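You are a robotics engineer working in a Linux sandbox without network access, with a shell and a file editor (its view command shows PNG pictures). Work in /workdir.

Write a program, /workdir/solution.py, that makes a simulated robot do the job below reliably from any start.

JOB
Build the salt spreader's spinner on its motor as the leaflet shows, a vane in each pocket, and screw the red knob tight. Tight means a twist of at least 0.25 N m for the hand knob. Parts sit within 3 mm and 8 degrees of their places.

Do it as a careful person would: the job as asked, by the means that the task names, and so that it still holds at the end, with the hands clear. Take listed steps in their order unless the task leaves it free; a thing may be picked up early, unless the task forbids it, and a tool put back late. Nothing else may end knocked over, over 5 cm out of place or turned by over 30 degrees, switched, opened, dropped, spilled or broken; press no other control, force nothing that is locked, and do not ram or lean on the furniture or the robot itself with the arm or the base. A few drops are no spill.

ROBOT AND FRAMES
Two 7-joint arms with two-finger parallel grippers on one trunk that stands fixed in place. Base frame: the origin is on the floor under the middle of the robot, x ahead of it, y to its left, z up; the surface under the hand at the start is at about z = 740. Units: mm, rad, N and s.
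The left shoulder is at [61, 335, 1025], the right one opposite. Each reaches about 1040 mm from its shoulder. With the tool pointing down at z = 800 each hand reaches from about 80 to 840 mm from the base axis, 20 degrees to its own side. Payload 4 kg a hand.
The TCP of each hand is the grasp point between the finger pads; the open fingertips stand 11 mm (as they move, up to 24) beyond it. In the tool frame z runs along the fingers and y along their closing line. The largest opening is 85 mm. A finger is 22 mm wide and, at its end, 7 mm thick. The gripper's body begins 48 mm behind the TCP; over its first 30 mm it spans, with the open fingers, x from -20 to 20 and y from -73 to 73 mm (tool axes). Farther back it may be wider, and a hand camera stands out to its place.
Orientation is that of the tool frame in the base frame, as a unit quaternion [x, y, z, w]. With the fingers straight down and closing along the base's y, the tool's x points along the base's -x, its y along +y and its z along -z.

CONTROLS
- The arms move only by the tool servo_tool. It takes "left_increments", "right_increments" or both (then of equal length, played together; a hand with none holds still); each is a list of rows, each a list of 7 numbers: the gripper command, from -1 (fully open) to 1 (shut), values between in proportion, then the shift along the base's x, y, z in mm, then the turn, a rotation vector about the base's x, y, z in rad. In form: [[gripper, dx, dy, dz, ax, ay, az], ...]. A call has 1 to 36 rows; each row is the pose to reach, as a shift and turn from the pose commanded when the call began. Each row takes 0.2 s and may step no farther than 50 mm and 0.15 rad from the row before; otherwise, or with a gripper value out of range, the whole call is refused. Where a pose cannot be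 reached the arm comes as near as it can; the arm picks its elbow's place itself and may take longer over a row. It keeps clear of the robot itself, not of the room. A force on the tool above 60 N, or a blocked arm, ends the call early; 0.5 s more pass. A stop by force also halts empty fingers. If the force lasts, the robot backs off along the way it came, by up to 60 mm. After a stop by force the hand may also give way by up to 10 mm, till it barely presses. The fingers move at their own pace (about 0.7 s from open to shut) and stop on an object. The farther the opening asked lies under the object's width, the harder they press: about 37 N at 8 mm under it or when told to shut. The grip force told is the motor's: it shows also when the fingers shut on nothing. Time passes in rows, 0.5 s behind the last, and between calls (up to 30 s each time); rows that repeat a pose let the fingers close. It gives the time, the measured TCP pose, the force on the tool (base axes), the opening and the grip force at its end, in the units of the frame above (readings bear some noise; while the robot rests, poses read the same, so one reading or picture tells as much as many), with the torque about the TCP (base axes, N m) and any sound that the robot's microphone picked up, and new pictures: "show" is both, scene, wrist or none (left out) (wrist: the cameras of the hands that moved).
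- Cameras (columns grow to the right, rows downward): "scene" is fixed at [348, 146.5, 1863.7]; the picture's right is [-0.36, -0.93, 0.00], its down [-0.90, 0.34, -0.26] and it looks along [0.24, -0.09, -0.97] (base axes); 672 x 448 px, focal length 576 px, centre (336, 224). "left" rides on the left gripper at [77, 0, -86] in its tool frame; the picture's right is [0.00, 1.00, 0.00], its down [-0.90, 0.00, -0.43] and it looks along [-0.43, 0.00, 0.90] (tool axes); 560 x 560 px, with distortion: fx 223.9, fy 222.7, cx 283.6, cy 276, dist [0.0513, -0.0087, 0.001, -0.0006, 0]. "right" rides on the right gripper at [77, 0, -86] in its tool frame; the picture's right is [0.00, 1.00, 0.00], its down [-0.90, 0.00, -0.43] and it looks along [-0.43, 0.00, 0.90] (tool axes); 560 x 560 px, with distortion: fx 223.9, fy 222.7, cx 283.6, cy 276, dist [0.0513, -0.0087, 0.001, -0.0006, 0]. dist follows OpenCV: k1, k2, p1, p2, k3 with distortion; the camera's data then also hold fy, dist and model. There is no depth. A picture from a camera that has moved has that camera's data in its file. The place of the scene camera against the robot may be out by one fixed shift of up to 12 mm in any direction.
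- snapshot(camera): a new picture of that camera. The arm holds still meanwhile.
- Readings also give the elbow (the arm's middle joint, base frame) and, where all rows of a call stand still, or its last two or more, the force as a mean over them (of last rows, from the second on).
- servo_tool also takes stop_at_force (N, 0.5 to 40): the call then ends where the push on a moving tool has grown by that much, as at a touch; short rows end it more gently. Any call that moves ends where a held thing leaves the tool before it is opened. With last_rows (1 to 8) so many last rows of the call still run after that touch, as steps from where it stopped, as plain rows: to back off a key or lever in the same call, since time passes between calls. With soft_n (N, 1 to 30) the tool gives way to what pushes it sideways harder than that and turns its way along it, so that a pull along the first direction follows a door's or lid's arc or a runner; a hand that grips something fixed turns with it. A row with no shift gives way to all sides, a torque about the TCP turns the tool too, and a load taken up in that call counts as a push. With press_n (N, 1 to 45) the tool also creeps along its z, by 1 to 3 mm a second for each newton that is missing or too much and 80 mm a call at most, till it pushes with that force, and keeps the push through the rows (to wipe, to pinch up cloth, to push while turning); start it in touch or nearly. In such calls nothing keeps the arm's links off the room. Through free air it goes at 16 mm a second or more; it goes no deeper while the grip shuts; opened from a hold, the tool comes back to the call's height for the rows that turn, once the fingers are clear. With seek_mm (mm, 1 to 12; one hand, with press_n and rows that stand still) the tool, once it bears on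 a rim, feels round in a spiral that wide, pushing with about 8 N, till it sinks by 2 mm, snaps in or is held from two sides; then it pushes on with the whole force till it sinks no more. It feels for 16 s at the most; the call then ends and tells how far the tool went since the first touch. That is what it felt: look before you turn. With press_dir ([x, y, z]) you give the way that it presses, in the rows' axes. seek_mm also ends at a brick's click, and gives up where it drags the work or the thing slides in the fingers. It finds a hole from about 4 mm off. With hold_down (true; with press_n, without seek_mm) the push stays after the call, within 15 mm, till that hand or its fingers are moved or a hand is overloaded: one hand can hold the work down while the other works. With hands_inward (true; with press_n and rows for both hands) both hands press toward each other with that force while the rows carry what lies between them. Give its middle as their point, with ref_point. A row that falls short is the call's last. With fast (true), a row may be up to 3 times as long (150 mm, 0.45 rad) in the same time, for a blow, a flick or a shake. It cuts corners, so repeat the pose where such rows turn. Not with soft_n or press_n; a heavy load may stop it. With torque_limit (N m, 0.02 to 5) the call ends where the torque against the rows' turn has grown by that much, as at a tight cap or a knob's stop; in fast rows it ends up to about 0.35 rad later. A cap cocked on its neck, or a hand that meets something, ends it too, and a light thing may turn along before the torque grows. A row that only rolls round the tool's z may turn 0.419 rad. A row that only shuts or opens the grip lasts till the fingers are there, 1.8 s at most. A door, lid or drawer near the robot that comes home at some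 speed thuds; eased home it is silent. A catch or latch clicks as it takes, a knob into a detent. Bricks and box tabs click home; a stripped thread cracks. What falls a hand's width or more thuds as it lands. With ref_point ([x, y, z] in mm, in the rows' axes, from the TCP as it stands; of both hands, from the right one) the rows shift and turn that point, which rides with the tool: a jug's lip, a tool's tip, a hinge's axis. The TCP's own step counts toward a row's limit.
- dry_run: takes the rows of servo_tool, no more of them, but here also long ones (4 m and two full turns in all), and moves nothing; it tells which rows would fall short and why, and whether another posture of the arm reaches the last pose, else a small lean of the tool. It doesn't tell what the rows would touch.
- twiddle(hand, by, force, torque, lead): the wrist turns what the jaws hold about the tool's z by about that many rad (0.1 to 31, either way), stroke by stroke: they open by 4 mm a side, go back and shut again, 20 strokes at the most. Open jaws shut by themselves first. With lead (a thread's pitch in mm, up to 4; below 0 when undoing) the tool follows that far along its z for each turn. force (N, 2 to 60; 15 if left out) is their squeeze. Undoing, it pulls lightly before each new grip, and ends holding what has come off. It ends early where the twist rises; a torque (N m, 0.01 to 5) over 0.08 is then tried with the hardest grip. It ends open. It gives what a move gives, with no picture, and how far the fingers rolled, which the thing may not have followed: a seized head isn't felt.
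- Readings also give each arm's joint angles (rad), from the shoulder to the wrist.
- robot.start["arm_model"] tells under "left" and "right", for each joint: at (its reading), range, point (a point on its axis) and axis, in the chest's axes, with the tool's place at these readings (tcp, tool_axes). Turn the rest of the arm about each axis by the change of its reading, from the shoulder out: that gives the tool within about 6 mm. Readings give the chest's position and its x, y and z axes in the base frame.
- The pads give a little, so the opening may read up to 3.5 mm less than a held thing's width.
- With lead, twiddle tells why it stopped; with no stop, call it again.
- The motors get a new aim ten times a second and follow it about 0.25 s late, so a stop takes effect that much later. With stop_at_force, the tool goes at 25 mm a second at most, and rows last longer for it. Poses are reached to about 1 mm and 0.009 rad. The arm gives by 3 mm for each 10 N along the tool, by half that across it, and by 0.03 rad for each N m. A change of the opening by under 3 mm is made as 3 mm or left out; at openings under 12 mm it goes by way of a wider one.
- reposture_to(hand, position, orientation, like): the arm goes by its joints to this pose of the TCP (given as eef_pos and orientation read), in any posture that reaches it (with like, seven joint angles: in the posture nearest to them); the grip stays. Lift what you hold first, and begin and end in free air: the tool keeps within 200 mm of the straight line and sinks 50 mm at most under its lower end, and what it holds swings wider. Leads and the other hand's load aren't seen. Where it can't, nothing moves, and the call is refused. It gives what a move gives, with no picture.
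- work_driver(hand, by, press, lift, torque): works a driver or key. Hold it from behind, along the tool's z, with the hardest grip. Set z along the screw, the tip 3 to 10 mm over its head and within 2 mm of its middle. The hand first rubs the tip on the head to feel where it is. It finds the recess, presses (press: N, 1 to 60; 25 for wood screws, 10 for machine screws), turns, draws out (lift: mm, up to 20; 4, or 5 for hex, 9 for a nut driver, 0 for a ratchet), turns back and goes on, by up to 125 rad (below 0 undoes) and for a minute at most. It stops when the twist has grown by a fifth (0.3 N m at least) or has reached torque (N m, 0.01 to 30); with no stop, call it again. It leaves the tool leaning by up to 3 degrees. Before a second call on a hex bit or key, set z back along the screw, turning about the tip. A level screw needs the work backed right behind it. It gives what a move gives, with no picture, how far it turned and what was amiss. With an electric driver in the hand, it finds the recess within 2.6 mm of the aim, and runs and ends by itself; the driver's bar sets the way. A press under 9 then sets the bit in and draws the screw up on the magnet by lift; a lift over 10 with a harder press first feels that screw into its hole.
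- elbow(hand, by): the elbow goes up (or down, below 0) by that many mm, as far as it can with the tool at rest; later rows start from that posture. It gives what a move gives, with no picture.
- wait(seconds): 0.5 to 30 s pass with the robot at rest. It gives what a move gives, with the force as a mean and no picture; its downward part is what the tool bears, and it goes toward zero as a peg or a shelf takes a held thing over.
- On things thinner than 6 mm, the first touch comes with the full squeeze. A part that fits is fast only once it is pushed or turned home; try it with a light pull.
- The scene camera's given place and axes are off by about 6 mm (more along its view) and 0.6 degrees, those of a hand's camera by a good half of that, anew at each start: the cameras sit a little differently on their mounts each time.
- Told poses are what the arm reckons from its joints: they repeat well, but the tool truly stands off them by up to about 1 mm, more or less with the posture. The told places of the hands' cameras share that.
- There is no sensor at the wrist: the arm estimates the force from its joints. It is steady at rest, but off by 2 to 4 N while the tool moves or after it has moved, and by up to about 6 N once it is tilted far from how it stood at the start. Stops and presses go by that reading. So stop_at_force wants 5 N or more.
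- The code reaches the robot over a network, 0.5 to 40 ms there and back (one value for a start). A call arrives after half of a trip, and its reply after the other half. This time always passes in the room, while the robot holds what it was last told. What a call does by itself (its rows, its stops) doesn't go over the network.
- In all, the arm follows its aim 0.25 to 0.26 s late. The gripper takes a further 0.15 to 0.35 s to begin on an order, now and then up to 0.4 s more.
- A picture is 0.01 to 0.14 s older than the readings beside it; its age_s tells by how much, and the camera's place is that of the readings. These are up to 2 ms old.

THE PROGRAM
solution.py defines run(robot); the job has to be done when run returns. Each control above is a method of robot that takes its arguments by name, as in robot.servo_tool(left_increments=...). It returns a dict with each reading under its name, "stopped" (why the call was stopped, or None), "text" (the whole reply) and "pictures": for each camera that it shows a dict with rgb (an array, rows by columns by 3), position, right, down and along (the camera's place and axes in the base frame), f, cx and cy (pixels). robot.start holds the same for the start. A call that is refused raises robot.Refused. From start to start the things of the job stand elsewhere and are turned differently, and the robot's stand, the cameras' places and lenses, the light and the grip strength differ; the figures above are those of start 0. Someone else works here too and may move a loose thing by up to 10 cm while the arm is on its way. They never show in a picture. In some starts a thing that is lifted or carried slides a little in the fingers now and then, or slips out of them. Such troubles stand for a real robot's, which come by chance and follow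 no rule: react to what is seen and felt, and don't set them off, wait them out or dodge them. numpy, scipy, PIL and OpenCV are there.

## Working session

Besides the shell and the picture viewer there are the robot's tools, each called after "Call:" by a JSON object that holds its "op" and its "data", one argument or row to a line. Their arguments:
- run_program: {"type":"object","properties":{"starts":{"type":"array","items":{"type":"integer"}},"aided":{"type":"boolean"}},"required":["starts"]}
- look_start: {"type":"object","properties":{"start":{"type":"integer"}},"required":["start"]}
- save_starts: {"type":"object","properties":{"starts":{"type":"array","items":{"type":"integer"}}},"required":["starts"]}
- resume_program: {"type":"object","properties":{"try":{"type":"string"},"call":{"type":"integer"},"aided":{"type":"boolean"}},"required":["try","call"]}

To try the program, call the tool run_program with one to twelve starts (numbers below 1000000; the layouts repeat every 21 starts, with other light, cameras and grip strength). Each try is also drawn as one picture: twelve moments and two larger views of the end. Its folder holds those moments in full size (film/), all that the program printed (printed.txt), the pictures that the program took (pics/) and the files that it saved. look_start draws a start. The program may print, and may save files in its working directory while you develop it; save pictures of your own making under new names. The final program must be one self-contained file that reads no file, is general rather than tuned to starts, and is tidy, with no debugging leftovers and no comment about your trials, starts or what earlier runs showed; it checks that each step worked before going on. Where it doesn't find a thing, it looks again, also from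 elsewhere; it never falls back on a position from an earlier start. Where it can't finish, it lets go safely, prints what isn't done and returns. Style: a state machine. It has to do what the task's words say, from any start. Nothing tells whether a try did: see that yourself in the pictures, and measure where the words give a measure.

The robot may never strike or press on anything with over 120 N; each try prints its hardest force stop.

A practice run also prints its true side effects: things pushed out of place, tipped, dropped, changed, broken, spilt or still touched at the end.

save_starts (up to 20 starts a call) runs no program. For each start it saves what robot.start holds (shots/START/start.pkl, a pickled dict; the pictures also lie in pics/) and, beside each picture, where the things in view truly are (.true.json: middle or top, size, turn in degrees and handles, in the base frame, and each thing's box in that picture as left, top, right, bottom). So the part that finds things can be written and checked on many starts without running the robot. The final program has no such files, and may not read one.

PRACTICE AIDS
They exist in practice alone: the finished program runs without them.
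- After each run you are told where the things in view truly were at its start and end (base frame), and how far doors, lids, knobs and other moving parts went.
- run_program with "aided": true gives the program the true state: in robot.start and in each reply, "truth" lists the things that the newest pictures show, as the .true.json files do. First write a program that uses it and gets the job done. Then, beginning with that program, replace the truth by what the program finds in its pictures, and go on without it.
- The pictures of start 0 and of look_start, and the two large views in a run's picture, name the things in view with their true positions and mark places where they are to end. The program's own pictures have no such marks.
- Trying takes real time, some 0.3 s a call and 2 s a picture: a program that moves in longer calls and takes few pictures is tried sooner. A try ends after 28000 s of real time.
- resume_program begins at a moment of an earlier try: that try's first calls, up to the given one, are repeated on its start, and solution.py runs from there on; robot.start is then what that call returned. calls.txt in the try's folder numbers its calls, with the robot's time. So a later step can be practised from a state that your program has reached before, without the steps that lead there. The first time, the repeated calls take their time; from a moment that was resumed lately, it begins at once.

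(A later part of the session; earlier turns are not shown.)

```bash
cd /workdir; f() { sed -e 's/; the commanded pose.*//' -e "s/'press_dir': \[0, 0, -1\]//" -e 's/(right hand): the force on the tool changed by as much as was asked//' | cut -c1-250; }; grep -n "" runs/009_start0/printed.txt | f | sed -n '1,12p;36,330p' | cut -d: -f2-
```

```text
FIND_MOTOR [seal]
SET_CAMERAS [seal]
    r t=12 n=7 [ 369.2 -400.  1009. ] h=2.40 l=0.10 err=[-0.8  0.  -1. ] F=[-1.3 -1.8 -2.3] gap=85.3  
    l t=14 n=7 [584.2 -10.8 971.5] h=-3.00 l=-0.30 err=[-0.08 -0.19 -0.1 ] F=[ 0.   0.9 -2.6] gap=85.3  
    look 1
    l t=17 n=13 [660.6  -7.6 978.2] h=-1.60 l=0.15 err=[-0.07  0.18  0.39] F=[ 1.7  0.8 -0.1] gap=85.3  
    look 2
    l t=18 n=5 [660.8  45.6 934.1] h=-1.57 l=0.58 err=[-0.07 -0.07  0.14] F=[-0.6  2.1 -3.8] gap=85.3  
    look 3
    l t=22 n=14 [615.4   0.3 934. ] h=0.00 l=0.58 err=[-0.14 -0.01  0.04] F=[ 0.8  0.3 -0.1] gap=85.3  
    look 4
    l t=23 n=4 [650.1   0.8 981.9] h=0.00 l=0.30 err=[ 1.06  0.49 -0.52] F=[-0.8  1.9 -0.5] gap=85.3  
   cone [ 503.11 -333.76  740.  ] 0 0.97 False
   knob [458.62  15.2  740.  ] 60 0.96 False
   seal [ 540.55 -214.08  740.  ] 0 0.91 False
   hub [ 449.33 -139.72  740.  ] 68 1.0 False
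  cpu 11.8
SURVEY [seal]
    r t=54 n=9 [ 417.8 -200.5  969.1] h=-0.00 l=0.44 err=[-0.98 -0.5  -0.27] F=[-1.8 -0.9 -1.4] gap=85.3  
    look 11
CHOOSE [seal]
  plan right seal [ 540.37 -211.99  740.  ] h=1.05 l=0.58 cost=0.5 aside=False
APPROACH [seal]
    r t=56 n=2 [ 418.  -200.3  969. ] h=-0.00 l=0.44 err=[-0.78 -0.3  -0.37] F=[-1.6 -0.8 -1.2] gap=55.1  
    r t=59 n=10 [ 537.5 -216.6  821.3] h=1.04 l=0.57 err=[-0.51 -0.52 -0.32] F=[-1.2 -0.2 -2.4] gap=55.1  
    look 12 true [540.0, -212.0, 745.0] yaw -90.0 tilt 0 | mine [ 540.37 -211.99  745.  ] 0.0 tilt 0.0
GRASP [seal]
    r t=60 n=2 [ 536.2 -216.3  805.8] h=1.04 l=0.57 err=[-1.15  0.11 -0.82] F=[-1.7 -0.1 -1.1] gap=55.1  
    r t=62 n=9 [ 536.7 -216.4  766. ] h=1.04 l=0.57 err=[-0.65  0.01 -0.62] F=[-1.6 -0.2 -0.3] gap=55.1 {'stop_at_force': 10} 
    look 13 true [540.0, -212.0, 745.0] yaw -90.0 tilt 0 | mine [ 539.71 -212.32  745.  ] 0.0 tilt 0.0
    r t=64 n=2 [ 536.7 -216.4  766.1] h=1.04 l=0.57 err=[-0.65  0.01 -0.52] F=[-1.4 -0.6 -0.5] gap=40.5  
    r t=65 n=6 [ 536.7 -216.5  820.8] h=1.03 l=0.57 err=[ 0.  -0.1 -0.3] F=[ 0.3 -0.8  1.2] gap=40.5  
CARRY [seal]
    r t=70 n=23 [654.8  -0.4 937.6] h=-0.00 l=0.57 err=[-0.4  -0.23 -0.65] F=[-1.6 -1.9 -1.9] gap=40.5  
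INSERT [seal]
    look 14 true [660.0, -1.0, 917.0] yaw -150.0 tilt 0 | mine [659.39  -0.4  916.52] -59.8 tilt 0.3
    r t=72 n=2 [652.9  -1.  937.3] h=-0.01 l=0.64 err=[-0.73 -0.58 -0.3 ] F=[-1.3 -2.7 -1.4] gap=40.5  
    r t=74 n=7 [652.9  -0.4 914.3] h=-0.01 l=0.64 err=[-0.73  0.02 -0.15] F=[-0.6 -0.6 -0.3] gap=41.5 {'stop_at_force': 8} 
    r t=76 n=8 [653.2  -0.6 903.7] h=-0.01 l=0.64 err=[-0.43 -0.18 -0.75] F=[-1.3 -1.1 -0.8] gap=41.5 {'stop_at_force': 8} 
    r t=82 n=25 [653.3  -0.2 811.6] h=-0.01 l=0.64 err=[-0.33  0.22  0.15] F=[ 0.9 -1.9  1.4] gap=41.5 {'stop_at_force': 18} 
CHECK [seal]
    r t=83 n=2 [653.1  -0.2 811.3] h=-0.01 l=0.64 err=[-0.53  0.22 -0.15] F=[-1.1 -2.   0.6] gap=55.1  
    r t=86 n=12 [652.1  -0.4 938.1] h=-0.01 l=0.64 err=[-1.  -0.2 -0.2] F=[-1.3  0.2  0.1] gap=55.1  
    look 15 true [661.0, -1.0, 790.0] yaw -150.0 tilt 0 | mine [659.56   0.03 788.35] -59.5 tilt 0.1
check seal [ 0.17 -0.31  1.74] 0.9305555555555556 True
CHOOSE [hub]
  plan right hub [ 448.07 -137.45  740.  ] h=1.83 l=0.58 cost=0.3 aside=False
APPROACH [hub]
    r t=87 n=2 [652.2  -0.4 938. ] h=-0.01 l=0.64 err=[-0.9 -0.2 -0.3] F=[-1.3  0.2 -0.2] gap=65.3  
    r t=91 n=16 [ 449.4 -143.8  820.6] h=1.83 l=0.58 err=[-0.2  -0.65 -0.16] F=[-0.8 -0.3  0. ] gap=65.3  
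    look 16 true [445.0, -91.0, 750.0] yaw -117.0 tilt 0 | mine [ 448.07 -137.45  750.  ] 67.1 tilt 0.0
APPROACH: the hub is not where it was
RECOVER [hub]
    r t=92 n=2 [ 449.3 -143.9  820.4] h=1.83 l=0.58 err=[-0.1  -0.1  -0.36] F=[-1.1 -0.2 -0.1] gap=65.3  
CHOOSE [hub]
  plan right hub [444.69 -92.08 740.  ] h=-0.52 l=0.58 cost=0.5 aside=False
APPROACH [hub]
    r t=98 n=26 [439.  -89.4 820.2] h=-0.53 l=0.58 err=[-0.58 -0.27 -0.56] F=[-1.7 -0.7 -0.3] gap=65.3  
    look 17 true [444.0, -86.0, 750.0] yaw -117.0 tilt 0 | mine [444.69 -92.08 750.  ] 63.5 tilt 0.0
APPROACH: the hub is not where it was
RECOVER [hub]
    r t=100 n=2 [439.  -89.4 820.4] h=-0.53 l=0.58 err=[ 0.    0.   -0.36] F=[-1.8 -0.6 -0.7] gap=65.3  
CHOOSE [hub]
  plan right hub [443.23 -85.46 740.  ] h=2.36 l=0.58 cost=0.8 aside=False
APPROACH [hub]
    r t=106 n=26 [447.1 -90.2 869.6] h=2.23 l=0.58 err=[ 0.04 -0.57 -0.4 ] F=[-1.1 -1.2  0.3] gap=65.3  
    r t=107 n=5 [446.6 -89.6 820.7] h=2.35 l=0.58 err=[-0.81  0.04 -0.06] F=[-3.1 -1.5 -0.4] gap=65.3  
    look 18 true [444.0, -86.0, 750.0] yaw -117.0 tilt 0 | mine [443.23 -85.46 750.  ] 63.3 tilt 0.0
GRASP [hub]
    r t=108 n=2 [448.  -91.  805.6] h=2.35 l=0.57 err=[-0.45 -0.27 -0.16] F=[-2.3  0.1  1.1] gap=65.3  
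    r t=110 n=9 [447.8 -90.8 765.2] h=2.35 l=0.58 err=[-0.65 -0.07 -0.56] F=[0.9 0.5 0.7] gap=65.3 {'stop_at_force': 10} 
    look 19 true [444.0, -86.0, 750.0] yaw -117.0 tilt 0 | mine [444.28 -86.56 750.  ] 63.2 tilt 0.0
    r t=112 n=2 [447.6 -91.  765.3] h=2.35 l=0.58 err=[-0.85 -0.27 -0.46] F=[ 1.   0.6 -0.6] gap=52.0  
    r t=114 n=6 [447.  -91.4 819.4] h=2.35 l=0.58 err=[-0.6 -0.4 -0.9] F=[ 0.   1.5 -0.5] gap=52.0  
CARRY [hub]
    r t=121 n=31 [653.7   1.4 936.7] h=-0.32 l=0.58 err=[-1.06 -0.13 -0.81] F=[-2.2 -1.9 -1.2] gap=52.0  
INSERT [hub]
    look 20 true [660.0, -1.0, 922.0] yaw 90.0 tilt 0 | mine [658.82  -0.37 921.39] -90.1 tilt 0.4
    r t=122 n=2 [653.8   1.3 936.6] h=-0.32 l=0.58 err=[-0.89 -0.08 -0.1 ] F=[-2.2 -1.7 -1. ] gap=52.0  
    r t=124 n=8 [654.5   0.3 911.1] h=-0.32 l=0.58 err=[-0.19 -1.08 -0.82] F=[-1.2 -1.9 -1.1] gap=52.0 {'stop_at_force': 8} 
    r t=126 n=8 [654.1   1.3 901.2] h=-0.32 l=0.58 err=[-0.59 -0.08 -0.72] F=[-3.   0.4 -1.6] gap=52.0 {'stop_at_force': 8} 
    r t=131 n=22 [654.2   1.4 820.2] h=-0.32 l=0.58 err=[-0.49  0.02  1.28] F=[-2.7 -1.   1.9] gap=52.0 {'stop_at_force': 18} 
CHECK [hub]
    r t=132 n=2 [654.3   1.5 818. ] h=-0.32 l=0.57 err=[-0.39  0.12 -0.92] F=[-3.3 -1.1  1.4] gap=65.6  
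    r t=135 n=11 [653.8   0.8 934.9] h=-0.33 l=0.56 err=[-0.5 -0.7 -0.1] F=[-1.  -1.9 -0.2] gap=65.6  
    look 21 true [660.0, -1.0, 805.0] yaw 90.0 tilt 0 | mine [659.41  -0.15 804.47] -90.1 tilt 0.2
check hub [-0.07 -0.43  0.99] 1.0 True
CHOOSE [disc]
  plan right agitator [628.29 -91.72 740.  ] h=1.42 l=0.3 cost=2.2 aside=[ 620. -330.  740.]
APPROACH [disc]
    r t=136 n=2 [653.8   0.8 934.8] h=-0.33 l=0.56 err=[-0.5 -0.7 -0.2] F=[-1.1 -1.9 -0.3] gap=44.9  
    r t=141 n=22 [627.  -96.9 825.8] h=1.41 l=0.30 err=[-0.52 -0.07 -0.78] F=[-1.7 -0.9 -0.9] gap=44.9  
    look 22 true [629.0, -92.0, 749.0] yaw -54.0 tilt 0 | mine [628.29 -91.72 749.  ] 36.4 tilt 0.0
GRASP [disc]
    r t=142 n=2 [626.7 -99.1 810.9] h=1.41 l=0.30 err=[-0.74 -0.91 -0.68] F=[-0.7 -0.7 -0.6] gap=44.9  
    r t=145 n=9 [626.9 -98.3 771.2] h=1.41 l=0.30 err=[-0.54 -0.11 -0.38] F=[-0.1 -1.  -1.8] gap=44.9 {'stop_at_force': 10} 
    look 23 true [629.0, -92.0, 749.0] yaw -54.0 tilt 0 | mine [628.21 -93.08 749.  ] 36.4 tilt 0.0
    r t=146 n=2 [627.  -98.3 771.5] h=1.41 l=0.30 err=[-0.44 -0.11 -0.08] F=[ 0.4 -1.  -1.1] gap=32.0  
    r t=148 n=6 [626.7 -98.8 826.4] h=1.41 l=0.29 err=[-0.3 -0.5 -0.1] F=[-1.2 -0.4 -0.8] gap=32.0  
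CARRY [disc]
    r t=151 n=14 [ 615.5 -334.   825.9] h=0.78 l=0.29 err=[-0.57 -0.07 -0.64] F=[-2.1 -0.2 -0.5] gap=32.0  
SET_DOWN [disc]
    look 24 true [620.0, -330.0, 803.0] yaw -90.0 tilt 0 | mine [ 619.41 -330.13  803.34] -0.5 tilt 0.3
SET_DOWN: the agitator does not lie well in the fingers
RECOVER [disc]
CARRY [disc]
    r t=152 n=2 [ 615.5 -333.8  825.8] h=0.78 l=0.29 err=[-0.57  0.13 -0.74] F=[-2.   0.2 -0.2] gap=32.0  
SET_DOWN [disc]
    look 25 true [620.0, -330.0, 803.0] yaw -90.0 tilt 0 | mine [ 619.36 -329.95  803.23] -0.4 tilt 0.4
SET_DOWN: the agitator does not lie well in the fingers
RECOVER [disc]
CARRY [disc]
    r t=153 n=2 [ 615.5 -333.8  825.8] h=0.78 l=0.29 err=[-0.57  0.13 -0.74] F=[-2.1  0.1 -0.4] gap=32.0  
SET_DOWN [disc]
    look 26 true [620.0, -330.0, 803.0] yaw -90.0 tilt 0 | mine [ 619.39 -329.89  803.25] -0.4 tilt 0.3
SET_DOWN: the agitator does not lie well in the fingers
RECOVER [disc]
CARRY [disc]
    r t=154 n=2 [ 615.5 -333.8  825.8] h=0.78 l=0.29 err=[-0.57  0.13 -0.74] F=[-2.1  0.1 -0.4] gap=32.0  
SET_DOWN [disc]
    look 27 true [620.0, -330.0, 803.0] yaw -90.0 tilt 0 | mine [ 619.39 -329.89  803.25] -0.4 tilt 0.3
SET_DOWN: the agitator does not lie well in the fingers
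RECOVER [disc]
CARRY [disc]
    r t=155 n=2 [ 615.5 -333.8  825.8] h=0.78 l=0.29 err=[-0.57  0.13 -0.74] F=[-2.1  0.  -0.2] gap=32.0  
SET_DOWN [disc]
    look 28 true [620.0, -330.0, 803.0] yaw -90.0 tilt 0 | mine [ 619.39 -329.89  803.25] -0.4 tilt 0.3
SET_DOWN: the agitator does not lie well in the fingers
RECOVER [disc]
CARRY [disc]
    r t=156 n=2 [ 615.5 -333.8  825.8] h=0.78 l=0.29 err=[-0.57  0.13 -0.74] F=[-2.1  0.  -0.2] gap=32.0  
SET_DOWN [disc]
    look 29 true [620.0, -330.0, 803.0] yaw -90.0 tilt 0 | mine [ 619.39 -329.89  803.25] -0.4 tilt 0.3
SET_DOWN: the agitator does not lie well in the fingers
RECOVER [disc]
CARRY [disc]
    r t=158 n=2 [ 615.5 -333.8  825.8] h=0.78 l=0.29 err=[-0.57  0.13 -0.74] F=[-2.1  0.  -0.4] gap=32.0  
SET_DOWN [disc]
    look 30 true [620.0, -330.0, 803.0] yaw -90.0 tilt 0 | mine [ 619.39 -329.89  803.25] -0.4 tilt 0.3
SET_DOWN: the agitator does not lie well in the fingers
RECOVER [disc]
CARRY [disc]
    r t=158 n=2 [ 615.5 -333.8  825.8] h=0.78 l=0.29 err=[-0.57  0.13 -0.74] F=[-2.  -0.1 -0.4] gap=32.0  
SET_DOWN [disc]
    look 31 true [620.0, -330.0, 803.0] yaw -90.0 tilt 0 | mine [ 619.39 -329.89  803.25] -0.4 tilt 0.3
    r t=160 n=2 [ 615.6 -334.7  816. ] h=0.78 l=0.29 err=[-0.5  -0.52 -0.5 ] F=[ 0.  -1.5 -3.2] gap=32.0  
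    r t=163 n=13 [ 615.9 -334.3  771.7] h=0.78 l=0.29 err=[-0.2  -0.12  0.7 ] F=[-1.1 -1.4  1.7] gap=32.0 {'stop_at_force': 8} 
    r t=164 n=2 [ 615.8 -334.2  770.5] h=0.78 l=0.29 err=[-0.3  -0.02 -0.5 ] F=[-1.7 -2.1  0.5] gap=45.2  
    r t=165 n=5 [ 615.8 -334.4  825.1] h=0.78 l=0.29 err=[ 0.  -0.2 -0.4] F=[-3.2 -1.4 -0.6] gap=45.2  
    look 32 true [620.0, -330.0, 749.0] yaw -90.0 tilt 0 | mine [ 619.76 -330.18  749.18] -0.4 tilt 0.3
CHOOSE [disc]
  plan right vane [ 728.75 -108.97  740.  ] h=0.48 l=0.3 cost=0.9 aside=[ 560. -250.  740.]
APPROACH [disc]
    r t=167 n=2 [ 615.8 -334.4  825. ] h=0.78 l=0.29 err=[ 0.  -0.2 -0.5] F=[-3.  -1.3 -0.8] gap=24.1  
    r t=169 n=8 [ 723.4 -111.4  832.2] h=0.48 l=0.30 err=[-0.43  0.16 -0.28] F=[-1.5 -0.1 -1.7] gap=24.1  
    look 33 true [722.0, -110.0, 754.0] yaw 28.0 tilt 0 | mine [ 728.75 -108.97  754.  ] -152.2 tilt 0.0
GRASP [disc]
    r t=170 n=2 [ 719.7 -110.1  817.3] h=0.48 l=0.30 err=[-0.75  0.26 -0.18] F=[-1.4 -1.9  0.8] gap=24.1  
    r t=173 n=9 [ 719.8 -110.5  776.5] h=0.48 l=0.30 err=[-0.65 -0.14 -0.98] F=[ 0.2  0.5 -1. ] gap=24.1 {'stop_at_force': 10} 
    look 34 true [722.0, -110.0, 754.0] yaw 28.0 tilt 0 | mine [ 725.37 -107.77  754.  ] -152.2 tilt 0.0
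    r t=174 n=2 [ 719.8 -110.4  776.7] h=0.48 l=0.30 err=[-0.65 -0.04 -0.78] F=[ 0.2  0.7 -0.8] gap=11.9  
    r t=176 n=6 [ 719.3 -111.1  830.7] h=0.48 l=0.29 err=[-0.5 -0.7 -1. ] F=[ 1.2 -1.8 -2.4] gap=11.9  
CARRY [disc]
    r t=178 n=11 [ 554.9 -254.5  831.4] h=0.78 l=0.29 err=[-0.71 -0.11 -0.28] F=[-1.9  0.4 -0.8] gap=11.9  
SET_DOWN [disc]
    look 35 true [557.0, -253.0, 808.0] yaw 45.0 tilt 0 | mine [ 559.23 -250.29  808.68] -135.3 tilt 0.5
    r t=180 n=3 [ 554.3 -255.   816.5] h=0.78 l=0.46 err=[-0.65 -0.05 -0.5 ] F=[-2.  -1.9 -0.4] gap=11.9  
    r t=183 n=13 [ 553.9 -255.3  781.4] h=0.77 l=0.45 err=[-1.05 -0.35  9.9 ] F=[-0.5 -2.8 -1.7] gap=11.9 {'stop_at_force': 8} stopped in row 12 
    r t=184 n=2 [ 553.8 -255.3  781.2] h=0.77 l=0.45 err=[-0.1  0.  -0.2] F=[-0.4 -2.6 -2.3] gap=24.8  
    r t=186 n=5 [ 553.7 -255.4  835.6] h=0.78 l=0.45 err=[-0.1 -0.1 -0.6] F=[-0.3 -1.2 -0.1] gap=24.8  
    look 36 true [557.0, -253.0, 754.0] yaw 44.0 tilt 0 | mine [ 558.89 -250.46  763.36] -135.7 tilt 0.4
CHOOSE [disc]
  plan left disc [618.86 302.2  740.  ] h=-1.05 l=0.47 cost=0.0 aside=False
APPROACH [disc]
    l t=187 n=2 [ 370.1  400.1 1010.1] h=-2.40 l=0.10 err=[0.1 0.1 0.1] F=[-0.4  5.1 -2.8] gap=48.3  
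    r t=191 n=15 [ 370.2 -400.2 1009. ] h=2.40 l=0.10 err=[ 0.2 -0.2 -1. ] F=[0.  0.  0.4] gap=24.8  
    l t=194 n=13 [616.1 306.8 831.6] h=-1.05 l=0.48 err=[-0.17  0.11 -0.4 ] F=[-0.8  1.4 -2.4] gap=48.3  
    look 37 true [619.0, 302.0, 752.0] yaw -44.0 tilt 0 | mine [618.86 302.2  752.  ] 46.3 tilt 0.0
GRASP [disc]
    l t=195 n=2 [616.6 306.4 817. ] h=-1.05 l=0.47 err=[ 0.2  -0.28  0.  ] F=[-3.4  0.6 -2.4] gap=48.3  
    l t=197 n=9 [616.1 306.9 776.7] h=-1.05 l=0.47 err=[-0.3   0.22 -0.3 ] F=[-1.  -0.4 -2.2] gap=48.3 {'stop_at_force': 10} 
    look 38 true [619.0, 302.0, 752.0] yaw -44.0 tilt 0 | mine [618.99 302.19 752.  ] 46.1 tilt 0.0
    l t=199 n=2 [616.1 307.  776.9] h=-1.05 l=0.48 err=[-0.3   0.32 -0.1 ] F=[-1.7  0.1 -1.9] gap=35.7  
    l t=200 n=6 [615.8 307.  831.6] h=-1.05 l=0.47 err=[-0.3  0.  -0.3] F=[ 0.7 -0.4 -6.8] gap=35.7  
CARRY [disc]
    l t=206 n=23 [653.8   0.9 949.2] h=-0.29 l=0.48 err=[-0.55 -0.42  0.39] F=[-1.1  0.  -4.1] gap=35.7  
INSERT [disc]
    look 39 true [660.0, -1.0, 924.0] yaw 0.0 tilt 0 | mine [659.29  -0.8  924.64] 89.8 tilt 0.4
    l t=207 n=2 [654.8   1.  948.6] h=-0.29 l=0.48 err=[ 0.2  -0.23 -0.6 ] F=[-1.1  0.4 -5.7] gap=35.7  
    l t=209 n=8 [654.2   0.8 922.6] h=-0.29 l=0.48 err=[-0.4  -0.43 -0.26] F=[ 1.   0.8 -4.9] gap=35.7 {'stop_at_force': 8} 
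    l t=212 n=8 [654.6   1.  913.7] h=-0.28 l=0.48 err=[-0.   -0.23  0.84] F=[-2.8  0.  -6.9] gap=35.7 {'stop_at_force': 8} 
    l t=216 n=17 [654.4   1.  852.2] h=-0.28 l=0.48 err=[-0.2  -0.23  2.34] F=[-2.6  2.2 -2.4] gap=35.7 {'stop_at_force': 18} 
CHECK [disc]
    l t=218 n=2 [654.3   1.2 850.6] h=-0.28 l=0.48 err=[-0.3  -0.03  0.74] F=[ 0.4  1.7 -1.2] gap=49.3  
    l t=221 n=10 [654.1   1.4 947.3] h=-0.28 l=0.48 err=[-0.2  0.2 -0.3] F=[-0.2 -0.1 -2.8] gap=49.3  
    look 40 true [660.0, -1.0, 827.0] yaw 0.0 tilt 0 | mine [659.56  -0.55 827.57] 90.0 tilt 0.2
check disc [ 0.15 -0.29  0.52] 0.9338842975206612 True
CHOOSE [vane 1]
  plan right vane [ 556.41 -252.94  749.36] h=0.78 l=0.2 cost=1.8 aside=False
APPROACH [vane 1]
    l t=225 n=19 [ 370.   400.  1010.3] h=-2.40 l=0.11 err=[0.  0.  0.3] F=[-0.3  0.8 -0.4] gap=49.3  
    r t=229 n=15 [ 554.  -255.2  840.5] h=0.78 l=0.20 err=[ 0.13  0.22 -0.88] F=[-1.3 -1.5 -1.5] gap=24.8  
    look 41 true [557.0, -253.0, 754.0] yaw 44.0 tilt 0 | mine [ 556.5  -252.89  763.36] -135.6 tilt 0.4
GRASP [vane 1]
    r t=230 n=2 [ 554.8 -255.1  825.8] h=0.78 l=0.20 err=[ 0.52 -0.01 -0.58] F=[-1.6  0.5  1.3] gap=24.8  
    r t=232 n=9 [ 554.3 -254.9  786. ] h=0.78 l=0.20 err=[ 0.02  0.19 -0.38] F=[-1.8 -1.3  1.2] gap=24.8 {'stop_at_force': 10} 
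    look 42 true [557.0, -253.0, 754.0] yaw 44.0 tilt 0 | mine [ 556.91 -252.57  763.36] -135.6 tilt 0.4
    r t=234 n=2 [ 554.3 -254.9  786.1] h=0.78 l=0.20 err=[ 0.02  0.19 -0.28] F=[-1.9 -1.1  1.4] gap=11.9  
    r t=236 n=6 [ 554.5 -255.1  841.3] h=0.78 l=0.20 err=[ 0.2 -0.2  0.2] F=[-2.2 -1.1 -0.3] gap=11.9  
CARRY [vane 1]
    r t=241 n=24 [711.6  -0.7 894.1] h=-0.00 l=0.21 err=[-0.08 -0.36 -0.86] F=[-1.3 -0.8 -0.7] gap=11.9  
INSERT [vane 1]
    r t=242 n=3 [712.1  -0.8 873.6] h=-0.00 l=0.21 err=[ 0.5 -0.1 -0.5] F=[-1.6  0.2  0.3] gap=11.9  
    look 43 true [715.0, -1.0, 842.0] yaw 0.0 tilt 1 | mine [716.11  -0.76 850.86] 179.9 tilt 0.2
    r t=243 n=2 [712.5  -0.1 872.9] h=-0.00 l=0.21 err=[-0.04  0.11 -0.7 ] F=[-2.3  0.  -0.7] gap=11.9  
    r t=244 n=4 [712.4  -0.4 864.1] h=-0.00 l=0.21 err=[-0.14 -0.19 -0.54] F=[ 0.1 -2.5 -0.1] gap=11.9 {'stop_at_force': 8} 
    r t=246 n=8 [712.6  -0.2 864. ] h=-0.00 l=0.21 err=[0.06 0.01 9.36] F=[-0.5 -3.   0. ] gap=11.9 {'stop_at_force': 8} stopped in row 6 
    r t=263 n=3 [713.8  -0.8 862.2] h=0.01 l=0.20 err=[ 1.2 -0.6 -1.8] F=[-0.5  0.3  5.9] gap=11.9 {'press_n': 9, , 'seek_mm': 3} the right tool went since the first touch: [1.1, -0.6, -1.7]
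    r t=267 n=14 [713.2  -0.8 862.5] h=0.01 l=0.20 err=[-0.6  0.   0.3] F=[-1.2 -0.6  6. ] gap=11.9 {'press_n': 7, } 
    r t=269 n=7 [713.7  -0.7 861.9] h=0.01 l=0.20 err=[0.5  0.1  7.26] F=[-2.1 -0.6 13. ] gap=11.9 {'stop_at_force': 8} 
    r t=270 n=4 [713.6  -0.4 860.9] h=0.01 l=0.21 err=[0.4  0.4  7.26] F=[-4.  -2.7 22.1] gap=11.9 {'stop_at_force': 18} 
    r t=287 n=3 [712.8   0.3 861.5] h=-0.02 l=0.23 err=[-0.8  0.7  0.6] F=[0.6 0.3 5.6] gap=11.9 {'press_n': 9, , 'seek_mm': 3} the right tool went since the first touch: [-1.1, 0.6, 0.8]
    r t=290 n=14 [713.2   0.3 861.4] h=-0.00 l=0.23 err=[ 0.4  0.  -0.1] F=[-0.7 -1.5  5.6] gap=11.9 {'press_n': 7, } 
    r t=292 n=6 [713.2   0.7 861.2] h=-0.00 l=0.22 err=[0.   0.4  6.56] F=[-2.  -2.4  0.8] gap=11.9 {'stop_at_force': 8} stopped in row 6 
    r t=309 n=3 [714.    2.2 861.1] h=0.02 l=0.23 err=[ 0.8  1.5 -0.1] F=[-5.  -3.2  5.8] gap=11.9 {'press_n': 9, , 'seek_mm': 3} the right tool went since the first touch: [0.7, 1.7, -0.1]
    r t=312 n=14 [714.2   1.4 861. ] h=0.01 l=0.22 err=[ 0.2 -0.8 -0.1] F=[-6.  -3.3  7.1] gap=11.9 {'press_n': 7, } 
    r t=314 n=6 [714.2   1.4 860.8] h=0.01 l=0.22 err=[0.   0.   6.16] F=[-6.2 -4.1 13.4] gap=11.9 {'stop_at_force': 8} 
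    r t=315 n=3 [714.2   1.5 860.5] h=0.01 l=0.23 err=[0.   0.1  6.86] F=[-9.8 -6.7 21.2] gap=11.9 {'stop_at_force': 18} 
    r t=332 n=3 [713.7   0.1 860.7] h=-0.03 l=0.24 err=[-0.5 -1.4  0.2] F=[-6.7 -6.   6.8] gap=11.9 {'press_n': 9, , 'seek_mm': 3} the right tool went since the first touch: [-0.6, -1.3, 0.4]
    r t=335 n=14 [713.8   0.5 860.7] h=-0.02 l=0.24 err=[0.1 0.4 0. ] F=[-8.4 -5.5  6.3] gap=11.9 {'press_n': 7, } 
    r t=337 n=6 [714.3   3.3 891. ] h=-0.03 l=0.25 err=[ 0.5   2.8  -4.64] F=[-3.1 -1.4  0.6] gap=11.9  
INSERT: the vane does not go in
RECOVER [vane 1]
CARRY [vane 1]
    r t=338 n=2 [711.8   2.8 889.8] h=-0.01 l=0.21 err=[ 0.21  2.71 -5.26] F=[-1.6 -0.8 -0.1] gap=11.9  
CARRY: the right hand did not get through: out of reach
RECOVER [vane 1]
CARRY [vane 1]
    r t=339 n=2 [711.7   2.9 889.7] h=-0.01 l=0.21 err=[ 0.11  2.81 -5.36] F=[-1.8 -1.  -0.3] gap=11.9  
CARRY: the right hand did not get through: out of reach
RECOVER [vane 1]
CARRY [vane 1]
    r t=340 n=2 [711.8   0.3 895.6] h=-0.00 l=0.21 err=[0.21 0.21 0.54] F=[-1.6 -0.5 -1.4] gap=11.9  
INSERT [vane 1]
    r t=341 n=3 [712.3   0.3 875.5] h=-0.00 l=0.21 err=[ 0.5  0.  -0.1] F=[-0.5 -3.2  0.9] gap=11.9  
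    look 44 true [714.0, 0.0, 845.0] yaw 0.0 tilt 4 | mine [716.36  -0.22 852.65] 180.0 tilt 0.2
    r t=342 n=2 [712.4   0.2 876. ] h=-0.00 l=0.21 err=[ 0.19 -0.33  0.5 ] F=[-0.5 -3.4  0.9] gap=11.9  
    r t=343 n=4 [712.8   0.5 866.3] h=-0.00 l=0.21 err=[ 0.59 -0.03  1.14] F=[-1.4 -0.7  0.4] gap=11.9 {'stop_at_force': 8} 
    r t=345 n=9 [712.8   0.5 866.1] h=-0.00 l=0.21 err=[ 0.59 -0.03 10.94] F=[-1.6 -1.   0.3] gap=11.9 {'stop_at_force': 8} stopped in row 8 
    r t=352 n=3 [713.4  -0.3 860.9] h=0.01 l=0.25 err=[ 0.6 -0.8 -5.2] F=[-0.8  0.1  0.8] gap=11.9 {'press_n': 9, , 'seek_mm': 3} the right tool went since the first touch: [0.6, -0.8, -4.9] stopped in row 3 (right hand): it sank and bears again,
    r t=355 n=14 [713.4   0.2 860.7] h=0.01 l=0.25 err=[ 0.   0.5 -0.2] F=[-2.6 -0.9  6.4] gap=11.9 {'press_n': 7, } 
    r t=357 n=5 [713.4   0.1 860.5] h=0.01 l=0.25 err=[ 0.   -0.1   5.34] F=[-3.2 -0.6 11.7] gap=11.9 {'stop_at_force': 8} 
    r t=358 n=3 [713.5   0.2 860.5] h=0.01 l=0.25 err=[0.1  0.   6.34] F=[-4.4 -1.8 12.9] gap=11.9 {'stop_at_force': 18} 
    r t=375 n=3 [713.1   1.1 860.8] h=-0.01 l=0.25 err=[-0.4  0.9  0.3] F=[-2.6 -3.2  6.2] gap=11.9 {'press_n': 9, , 'seek_mm': 3} the right tool went since the first touch: [-0.4, 0.7, 0.1]
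    r t=378 n=14 [713.3   1.5 860.8] h=0.00 l=0.26 err=[0.2 0.4 0. ] F=[-3.9 -3.3  6.6] gap=11.9 {'press_n': 7, } 
    r t=380 n=5 [713.3   1.5 860.6] h=0.00 l=0.26 err=[0.   0.   5.44] F=[-5.9 -4.1 12.3] gap=11.9 {'stop_at_force': 8} 
    r t=381 n=3 [713.3   1.5 860.5] h=0.00 l=0.26 err=[0.   0.   6.34] F=[-4.7 -4.5 12.7] gap=11.9 {'stop_at_force': 18} 
    r t=397 n=3 [713.4  -0.7 860.4] h=-0.04 l=0.27 err=[ 0.1 -2.2 -0.1] F=[-9.8 -2.1  5.5] gap=11.9 {'press_n': 9, , 'seek_mm': 3} the right tool went since the first touch: [-0.2, -2.2, 0.3]
    r t=401 n=14 [713.3  -0.2 860.4] h=-0.03 l=0.27 err=[-0.1  0.5  0. ] F=[-8.6 -1.5  6.2] gap=11.9 {'press_n': 7, } 
    r t=402 n=5 [713.2  -0.1 860.2] h=-0.03 l=0.27 err=[-0.1   0.1   5.04] F=[-10.5  -2.2  11.8] gap=11.9 {'stop_at_force': 8} 
    r t=403 n=3 [713.2   0.  860.1] h=-0.03 l=0.27 err=[-0.1   0.2   5.94] F=[-11.1  -2.6  12.9] gap=11.9 {'stop_at_force': 18} 
    r t=407 n=14 [713.2   0.1 860.2] h=-0.03 l=0.27 err=[0.  0.1 0.1] F=[-10.7  -2.    6.6] gap=11.9 {'press_n': 7, } 
    r t=408 n=6 [715.6  -1.7 890.6] h=-0.04 l=0.28 err=[ 2.4  -1.8  -5.56] F=[-1.2  0.7 -2.3] gap=11.9  
INSERT: the vane does not go in
RECOVER [vane 1]
CARRY [vane 1]
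    r t=409 n=2 [711.5  -0.3 894.8] h=-0.01 l=0.21 err=[ 0.18 -0.31 -0.31] F=[-1.4  0.5  0.6] gap=11.9  
INSERT [vane 1]
    r t=410 n=3 [711.8  -0.3 874.8] h=-0.01 l=0.21 err=[0.3 0.  0. ] F=[-1.2 -1.5 -1.6] gap=11.9  
    look 45 true [714.0, -1.0, 844.0] yaw 0.0 tilt 6 | mine [716.16  -0.7  851.91] 179.9 tilt 0.2
    r t=411 n=2 [713.    0.7 875.3] h=-0.01 l=0.18 err=[ 1.05 -0.22  0.5 ] F=[ 0.8 -1.2  0.3] gap=11.9  
    r t=413 n=4 [713.6   2.  870.2] h=-0.01 l=0.18 err=[1.65 1.08 3.53] F=[ 1.9 -1.5  4.8] gap=11.9 {'stop_at_force': 8} 
    r t=415 n=11 [713.4   2.9 869.6] h=-0.01 l=0.18 err=[ 1.45  1.98 12.93] F=[ 0.3 -0.4  1.8] gap=11.9 {'stop_at_force': 8} stopped in row 9 
    r t=422 n=3 [713.2  -1.4 864.1] h=-0.01 l=0.18 err=[-0.2 -4.3 -5.5] F=[-1.1  0.   1.3] gap=11.9 {'press_n': 9, , 'seek_mm': 3} the right tool went since the first touch: [-0.3, -4.0, -5.3] stopped in row 3 (right hand): it sank and bears agai
    r t=425 n=14 [714.4  -0.6 863.7] h=-0.01 l=0.18 err=[ 1.2  0.8 -0.4] F=[-1.8  0.1  6.7] gap=11.9 {'press_n': 7, } 
    r t=427 n=6 [714.7  -0.4 863.4] h=-0.01 l=0.18 err=[0.3  0.2  6.73] F=[-4.  -0.9 13.5] gap=11.9 {'stop_at_force': 8} 
    r t=428 n=3 [715.1  -0.2 862.8] h=-0.01 l=0.19 err=[0.7  0.4  7.13] F=[-4.3 -1.5 20.9] gap=11.9 {'stop_at_force': 18} 
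    r t=444 n=3 [712.5  -1.9 860.4] h=-0.01 l=0.30 err=[-2.6 -1.7 -2.4] F=[0.  2.3 3.6] gap=11.9 {'press_n': 9, , 'seek_mm': 3} the right tool went since the first touch: [-2.5, -1.9, -2.4]
    r t=448 n=14 [712.6  -1.7 860.2] h=-0.01 l=0.30 err=[ 0.1  0.2 -0.2] F=[-0.1  2.1  6.1] gap=11.9 {'press_n': 7, } 
    r t=449 n=4 [712.7  -1.7 860.1] h=-0.01 l=0.30 err=[0.1  0.   3.43] F=[-1.5  1.6 10.4] gap=11.9 {'stop_at_force': 8} 
    r t=450 n=3 [712.7  -1.7 860. ] h=-0.01 l=0.30 err=[0.1  0.   4.33] F=[-2.   1.4 11.5] gap=11.9 {'stop_at_force': 18} 
    r t=454 n=14 [712.6  -1.8 860.2] h=-0.01 l=0.30 err=[-0.1 -0.1  0.2] F=[1.2 2.2 5.8] gap=11.9 {'press_n': 7, } 
    r t=455 n=4 [712.7  -1.7 860.1] h=-0.01 l=0.30 err=[0.1  0.1  3.43] F=[ 0.   1.6 10.3] gap=11.9 {'stop_at_force': 8} 
    r t=456 n=3 [712.7  -1.7 860. ] h=-0.01 l=0.30 err=[0.1  0.1  4.33] F=[-0.5  1.3 11.2] gap=11.9 {'stop_at_force': 18} 
    r t=459 n=14 [712.7  -1.7 860.1] h=-0.01 l=0.30 err=[0.  0.  0.1] F=[0.3 2.4 6.3] gap=11.9 {'press_n': 7, } 
    r t=461 n=6 [712.5  -5.6 891.9] h=-0.01 l=0.29 err=[-0.2  -3.9  -5.77] F=[-1.   0.3 -1.9] gap=11.9  
INSERT: the vane does not go in
RECOVER [vane 1]
CARRY [vane 1]
    r t=462 n=2 [712.1  -0.  897.2] h=-0.00 l=0.17 err=[ 0.27 -0.71  0.48] F=[-0.1 -0.1 -2.5] gap=11.9  
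INSERT [vane 1]
    r t=463 n=3 [712.1  -0.1 877.5] h=-0.00 l=0.17 err=[ 0.  -0.1  0.3] F=[-2.4  0.4 -0.5] gap=11.9  
    look 46 true [712.0, 0.0, 847.0] yaw 0.0 tilt 9 | mine [715.84  -1.05 852.98] 180.0 tilt 0.6
    r t=464 n=2 [712.8  -3.6 877.6] h=-0.04 l=0.18 err=[ 0.54 -1.24  0.1 ] F=[ 0.7 -1.4 -3. ] gap=11.9  
    r t=466 n=4 [713.1  -3.  867.2] h=-0.04 l=0.18 err=[ 0.84 -0.64  0.86] F=[ 1.4 -2.3 -1.1] gap=11.9 {'stop_at_force': 8} 
    r t=468 n=9 [713.2  -1.6 864.9] h=-0.04 l=0.19 err=[0.94 0.76 8.56] F=[-1.3 -1.3 -0.3] gap=11.9 {'stop_at_force': 8} stopped in row 9 
    r t=485 n=3 [716.3   0.1 862.7] h=0.01 l=0.20 err=[ 3.1  1.7 -2.2] F=[ 0.1 -2.   6.8] gap=11.9 {'press_n': 9, , 'seek_mm': 3} the right tool went since the first touch: [3.2, 1.4, -1.8]
    r t=488 n=14 [715.5  -0.  862.9] h=0.00 l=0.19 err=[-0.8 -0.1  0.2] F=[ 1.3 -2.8  6. ] gap=11.9 {'press_n': 7, } 
    r t=490 n=6 [715.5   0.2 862.2] h=0.00 l=0.20 err=[0.   0.2  5.86] F=[-1.9 -4.8 12. ] gap=11.9 {'stop_at_force': 8} 
    r t=491 n=3 [715.7   0.2 862. ] h=0.00 l=0.20 err=[0.2  0.2  6.66] F=[-2.5 -5.1 12.9] gap=11.9 {'stop_at_force': 18} 
    r t=508 n=3 [715.8  -1.  862.1] h=0.01 l=0.19 err=[ 0.1 -1.2  0.1] F=[0.  1.2 6.2] gap=11.9 {'press_n': 9, , 'seek_mm': 3} the right tool went since the first touch: [0.0, -1.1, -0.1]
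    r t=511 n=14 [716.4  -0.7 862. ] h=0.01 l=0.18 err=[ 0.6  0.3 -0.1] F=[-0.9  1.2  6.3] gap=11.9 {'press_n': 7, } 
    r t=512 n=5 [716.2  -0.7 861.5] h=0.01 l=0.19 err=[-0.2   0.    5.16] F=[-3.   0.  11.4] gap=11.9 {'stop_at_force': 8} 
    r t=514 n=3 [716.2  -0.6 861.1] h=0.01 l=0.19 err=[-0.2   0.1   5.76] F=[-3.9 -0.3 12.6] gap=11.9 {'stop_at_force': 18} 
    r t=517 n=14 [716.   -0.7 861.6] h=0.01 l=0.19 err=[-0.2 -0.1  0.5] F=[-0.6  1.7  5.7] gap=11.9 {'press_n': 7, } 
    r t=518 n=5 [715.8  -0.7 861. ] h=0.01 l=0.20 err=[-0.2   0.    4.66] F=[-3.2  0.3 11.4] gap=11.9 {'stop_at_force': 8} 
    r t=520 n=3 [715.8  -0.6 860.9] h=0.01 l=0.20 err=[-0.2   0.1   5.56] F=[-3.5  0.1 12.3] gap=11.9 {'stop_at_force': 18} 
```

```bash
cd /workdir; for r in runs/009_start1 runs/009_start2; do echo $r; grep -A1 -h "^INSERT \[\|^SET_DOWN \[" $r/printed.txt | grep -c . ; grep -h "look\|^[A-Z_]*:\|thud\|plan \|^check" $r/printed.txt | grep -v "look [0-9]*$" | cut -c1-200 | uniq | head -90; done
```

```text
runs/009_start1
11
  plan right seal [ 587.01 -218.42  740.  ] h=0.79 l=0.58 cost=0.4 aside=False
    look 11 true [587.0, -216.0, 745.0] yaw -75.0 tilt 0 | mine [ 587.01 -218.42  745.  ] -0.0 tilt 0.0
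    look 12 true [587.0, -216.0, 745.0] yaw -75.0 tilt 0 | mine [ 586.01 -216.48  745.  ] -0.0 tilt 0.0
    look 13 true [660.0, 0.0, 913.0] yaw -120.0 tilt 3 | mine [659.37  -0.87 917.34] -44.5 tilt 0.2
    look 14 true [660.0, 0.0, 790.0] yaw -120.0 tilt 0 | mine [659.65  -0.52 788.62] -41.7 tilt 0.2
check seal [-0.19  0.12  0.34] 0.8676470588235294 True
  plan right hub [ 463.27 -208.36  740.  ] h=1.57 l=0.58 cost=0.2 aside=False
    look 15 true [464.0, -206.0, 750.0] yaw -112.0 tilt 0 | mine [ 463.27 -208.36  750.  ] 68.3 tilt 0.0
    look 16 true [464.0, -206.0, 750.0] yaw -112.0 tilt 0 | mine [ 463.77 -206.68  750.  ] 68.5 tilt 0.0
    look 17 true [660.0, 0.0, 922.0] yaw -180.0 tilt 0 | mine [659.24  -0.83 922.21] -0.0 tilt 0.2
    look 18 true [660.0, 0.0, 805.0] yaw -180.0 tilt 0 | mine [659.8   -0.7  804.55] -0.1 tilt 0.2
check hub [0.41 0.37 0.52] 1.0 True
  plan left disc [548.55 255.88 740.  ] h=-1.05 l=0.47 cost=0.0 aside=False
    look 19 true [550.0, 256.0, 752.0] yaw -90.0 tilt 0 | mine [548.55 255.88 752.  ] 0.5 tilt 0.0
    look 20 true [550.0, 256.0, 752.0] yaw -90.0 tilt 0 | mine [549.21 256.08 752.  ] 0.3 tilt 0.0
    look 21 true [660.0, -1.0, 924.0] yaw -90.0 tilt 0 | mine [659.65  -0.74 924.68] -0.1 tilt 0.3
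    look 22 true [660.0, -1.0, 827.0] yaw -90.0 tilt 0 | mine [659.27  -0.54 827.81] 0.0 tilt 0.1
check disc [-0.38 -0.3   0.58] 0.9465648854961832 True
  plan right vane [ 700.85 -242.32  740.  ] h=0.35 l=0.2 cost=2.0 aside=False
    look 23 true [700.0, -241.0, 754.0] yaw 20.0 tilt 0 | mine [ 700.85 -242.31  754.  ] -159.7 tilt 0.0
    look 24 true [700.0, -241.0, 754.0] yaw 20.0 tilt 0 | mine [ 699.53 -241.5   754.  ] -159.8 tilt 0.0
    look 25 true [715.0, 0.0, 852.0] yaw 0.0 tilt 0 | mine [714.43  -0.06 851.73] -179.9 tilt 0.2
CHECK: the right hand did not get through: out of reach
  plan right vane [ 596.28 -329.2   740.  ] h=3.09 l=0.2 cost=3.3 aside=False
    look 26 true [596.0, -327.0, 754.0] yaw -8.0 tilt 0 | mine [ 596.28 -329.2   754.  ] 177.3 tilt 0.0
GRASP: the right hand did not get through: out of reach
  plan right vane [ 596.   -327.48  740.  ] h=-0.14 l=0.2 cost=2.2 aside=False
APPROACH: the right hand did not get through: out of reach
  plan right vane [ 596.   -327.48  740.  ] h=-0.14 l=0.2 cost=7.2 aside=False
APPROACH: the right hand did not get through: out of reach
  plan right vane [ 596.   -327.48  740.  ] h=3.00 l=0.2 cost=8.1 aside=False
APPROACH: the right hand did not get through: out of reach
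  plan left vane [553.95 -74.57 740.  ] h=-0.12 l=0.35 cost=9.0 aside=False
APPROACH: the right hand did not get through: out of reach
  plan right vane [ 596.   -327.48  740.  ] h=-0.14 l=0.2 cost=12.2 aside=False
APPROACH: the right hand did not get through: out of reach
  plan right vane [ 596.   -327.48  740.  ] h=3.00 l=0.2 cost=13.1 aside=False
APPROACH: the right hand did not get through: out of reach
  plan right vane [ 596.   -327.48  740.  ] h=3.00 l=0.2 cost=13.1 aside=False
FINISH: the right hand did not get through: out of reach
runs/009_start2
47
  plan right seal [ 567.52 -215.89  740.  ] h=1.05 l=0.58 cost=0.5 aside=False
    look 12 true [566.0, -213.0, 745.0] yaw -76.0 tilt 0 | mine [ 567.52 -215.89  745.  ] -0.0 tilt 0.0
    look 13 true [566.0, -213.0, 745.0] yaw -76.0 tilt 0 | mine [ 566.07 -213.88  745.  ] -0.0 tilt 0.0
    look 14 true [661.0, -1.0, 918.0] yaw -136.0 tilt 0 | mine [660.14  -0.87 917.99] -59.9 tilt 0.3
    look 15 true [660.0, -1.0, 790.0] yaw -135.0 tilt 0 | mine [659.82  -0.52 788.59] -58.1 tilt 0.3
check seal [ 0.06 -0.36  0.28] 0.9342105263157895 True
  plan right hub [ 447.1  -114.15  740.  ] h=1.57 l=0.58 cost=0.3 aside=False
    look 16 true [450.0, -115.0, 750.0] yaw -51.0 tilt 0 | mine [ 447.1  -114.15  750.  ] 38.6 tilt 0.0
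    look 17 true [450.0, -115.0, 750.0] yaw -51.0 tilt 0 | mine [ 449.87 -115.58  750.  ] 38.7 tilt 0.0
    look 18 true [661.0, 1.0, 923.0] yaw -90.0 tilt 0 | mine [659.75  -0.15 923.5 ] 0.3 tilt 0.1
    look 19 true [660.0, 0.0, 805.0] yaw -90.0 tilt 0 | mine [660.29  -0.49 804.91] 0.3 tilt 0.1
check hub [ 0.4   0.19 -0.24] 1.0 True
  plan right knob [579.88  -1.91 740.  ] h=0.51 l=0.3 cost=8.0 aside=[430. 290. 740.]
    look 20 true [581.0, -1.0, 755.0] yaw -91.0 tilt 0 | mine [579.88  -1.91 755.5 ] 29.1 tilt 0.0
    look 21 true [581.0, -1.0, 755.0] yaw -91.0 tilt 0 | mine [580.27  -1.27 755.5 ] 29.2 tilt 0.0
    look 22 true [430.0, 291.0, 810.0] yaw -75.0 tilt 0 | mine [429.9  290.16 810.24] 44.4 tilt 0.3
    look 23 true [431.0, 291.0, 755.0] yaw -75.0 tilt 0 | mine [430.34 289.94 756.87] 44.5 tilt 0.3
  plan right vane [ 752.73 -135.77  740.  ] h=0.07 l=0.3 cost=0.1 aside=[ 600. -270.  740.]
    look 24 true [749.0, -137.0, 754.0] yaw 4.0 tilt 0 | mine [ 752.73 -135.77  754.  ] -175.8 tilt 0.0
    look 25 true [749.0, -137.0, 754.0] yaw 4.0 tilt 0 | mine [ 749.13 -136.99  754.  ] -175.8 tilt 0.0
    look 26 true [600.0, -269.0, 809.0] yaw 45.0 tilt 0 | mine [ 599.88 -269.83  809.16] -134.8 tilt 0.3
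    look 27 true [601.0, -269.0, 754.0] yaw 45.0 tilt 0 | mine [ 600.31 -270.19  754.35] -134.8 tilt 0.2
  plan right vane [712.16 -92.07 740.  ] h=0.54 l=0.3 cost=5.0 aside=[ 620. -160.  740.]
    look 28 true [711.0, -89.0, 754.0] yaw 30.0 tilt 0 | mine [712.16 -92.07 754.  ] -149.3 tilt 0.0
    look 29 true [711.0, -89.0, 754.0] yaw 30.0 tilt 0 | mine [710.15 -89.07 754.  ] -149.7 tilt 0.0
    look 30 true [621.0, -159.0, 809.0] yaw 45.0 tilt 0 | mine [ 620.03 -159.5   809.37] -135.1 tilt 0.3
    look 31 true [621.0, -159.0, 754.0] yaw 45.0 tilt 0 | mine [ 620.32 -159.7   754.4 ] -135.3 tilt 0.3
  plan left disc [623.38 315.17 740.  ] h=-0.52 l=0.47 cost=0.0 aside=False
    look 32 true [624.0, 315.0, 752.0] yaw -57.0 tilt 0 | mine [623.38 315.17 752.  ] 33.2 tilt 0.0
APPROACH: the disc is not where it was
  plan left disc [623.38 315.17 740.  ] h=-0.52 l=0.47 cost=0.0 aside=False
    look 33 true [624.0, 315.0, 752.0] yaw -57.0 tilt 0 | mine [623.38 315.17 752.  ] 33.2 tilt 0.0
    look 34 true [624.0, 315.0, 752.0] yaw -57.0 tilt 0 | mine [623.38 315.17 752.  ] 33.2 tilt 0.0
  plan left disc [623.37 314.89 740.  ] h=-1.05 l=0.47 cost=0.1 aside=False
    look 35 true [624.0, 315.0, 752.0] yaw -57.0 tilt 0 | mine [623.37 314.89 752.  ] 33.1 tilt 0.0
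    look 36 true [624.0, 315.0, 752.0] yaw -57.0 tilt 0 | mine [623.46 315.41 752.  ] 33.1 tilt 0.0
    look 37 true [660.0, 0.0, 924.0] yaw 0.0 tilt 0 | mine [659.41  -0.4  924.91] 89.7 tilt 0.1
    look 38 true [660.0, 0.0, 827.0] yaw 0.0 tilt 0 | mine [659.85   0.18 827.89] 89.8 tilt 0.1
check disc [0.5  0.16 0.93] 0.9176954732510288 True
  plan right vane [ 620.63 -159.29  740.4 ] h=0.79 l=0.2 cost=2.0 aside=False
    look 39 true [621.0, -159.0, 754.0] yaw 45.0 tilt 0 | mine [ 620.58 -159.25  754.4 ] -135.0 tilt 0.3
    look 40 true [621.0, -159.0, 754.0] yaw 45.0 tilt 0 | mine [ 620.47 -159.28  754.4 ] -134.9 tilt 0.3
    look 41 true [716.0, 0.0, 852.0] yaw 0.0 tilt 0 | mine [715.27  -0.14 852.98] 179.9 tilt 0.3
CHECK: the right hand did not get through: out of reach
  plan right vane [ 602.38 -332.8   740.  ] h=0.34 l=0.2 cost=2.1 aside=False
    look 42 true [601.0, -331.0, 754.0] yaw 19.0 tilt 0 | mine [ 602.38 -332.8   754.  ] -160.4 tilt 0.0
    look 43 true [601.0, -331.0, 754.0] yaw 19.0 tilt 0 | mine [ 600.72 -331.69  754.  ] -160.9 tilt 0.0
INSERT: the right hand did not get through: out of reach
CARRY: the right hand did not get through: out of reach
INSERT: the right hand did not get through: out of reach
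    look 44 true [718.0, 1.0, 859.0] yaw 0.0 tilt 0 | mine [717.31   1.12 859.48] -179.5 tilt 0.2
INSERT: the vane does not go in
    look 45 true [718.0, 0.0, 858.0] yaw 1.0 tilt 4 | mine [717.44   0.03 857.58] -179.2 tilt 0.5
INSERT: the vane does not go in
CARRY: the right hand did not get through: out of reach
INSERT: the right hand did not get through: out of reach
CARRY: the right hand did not get through: out of reach
FINISH: the right hand did not get through: out of reach
```

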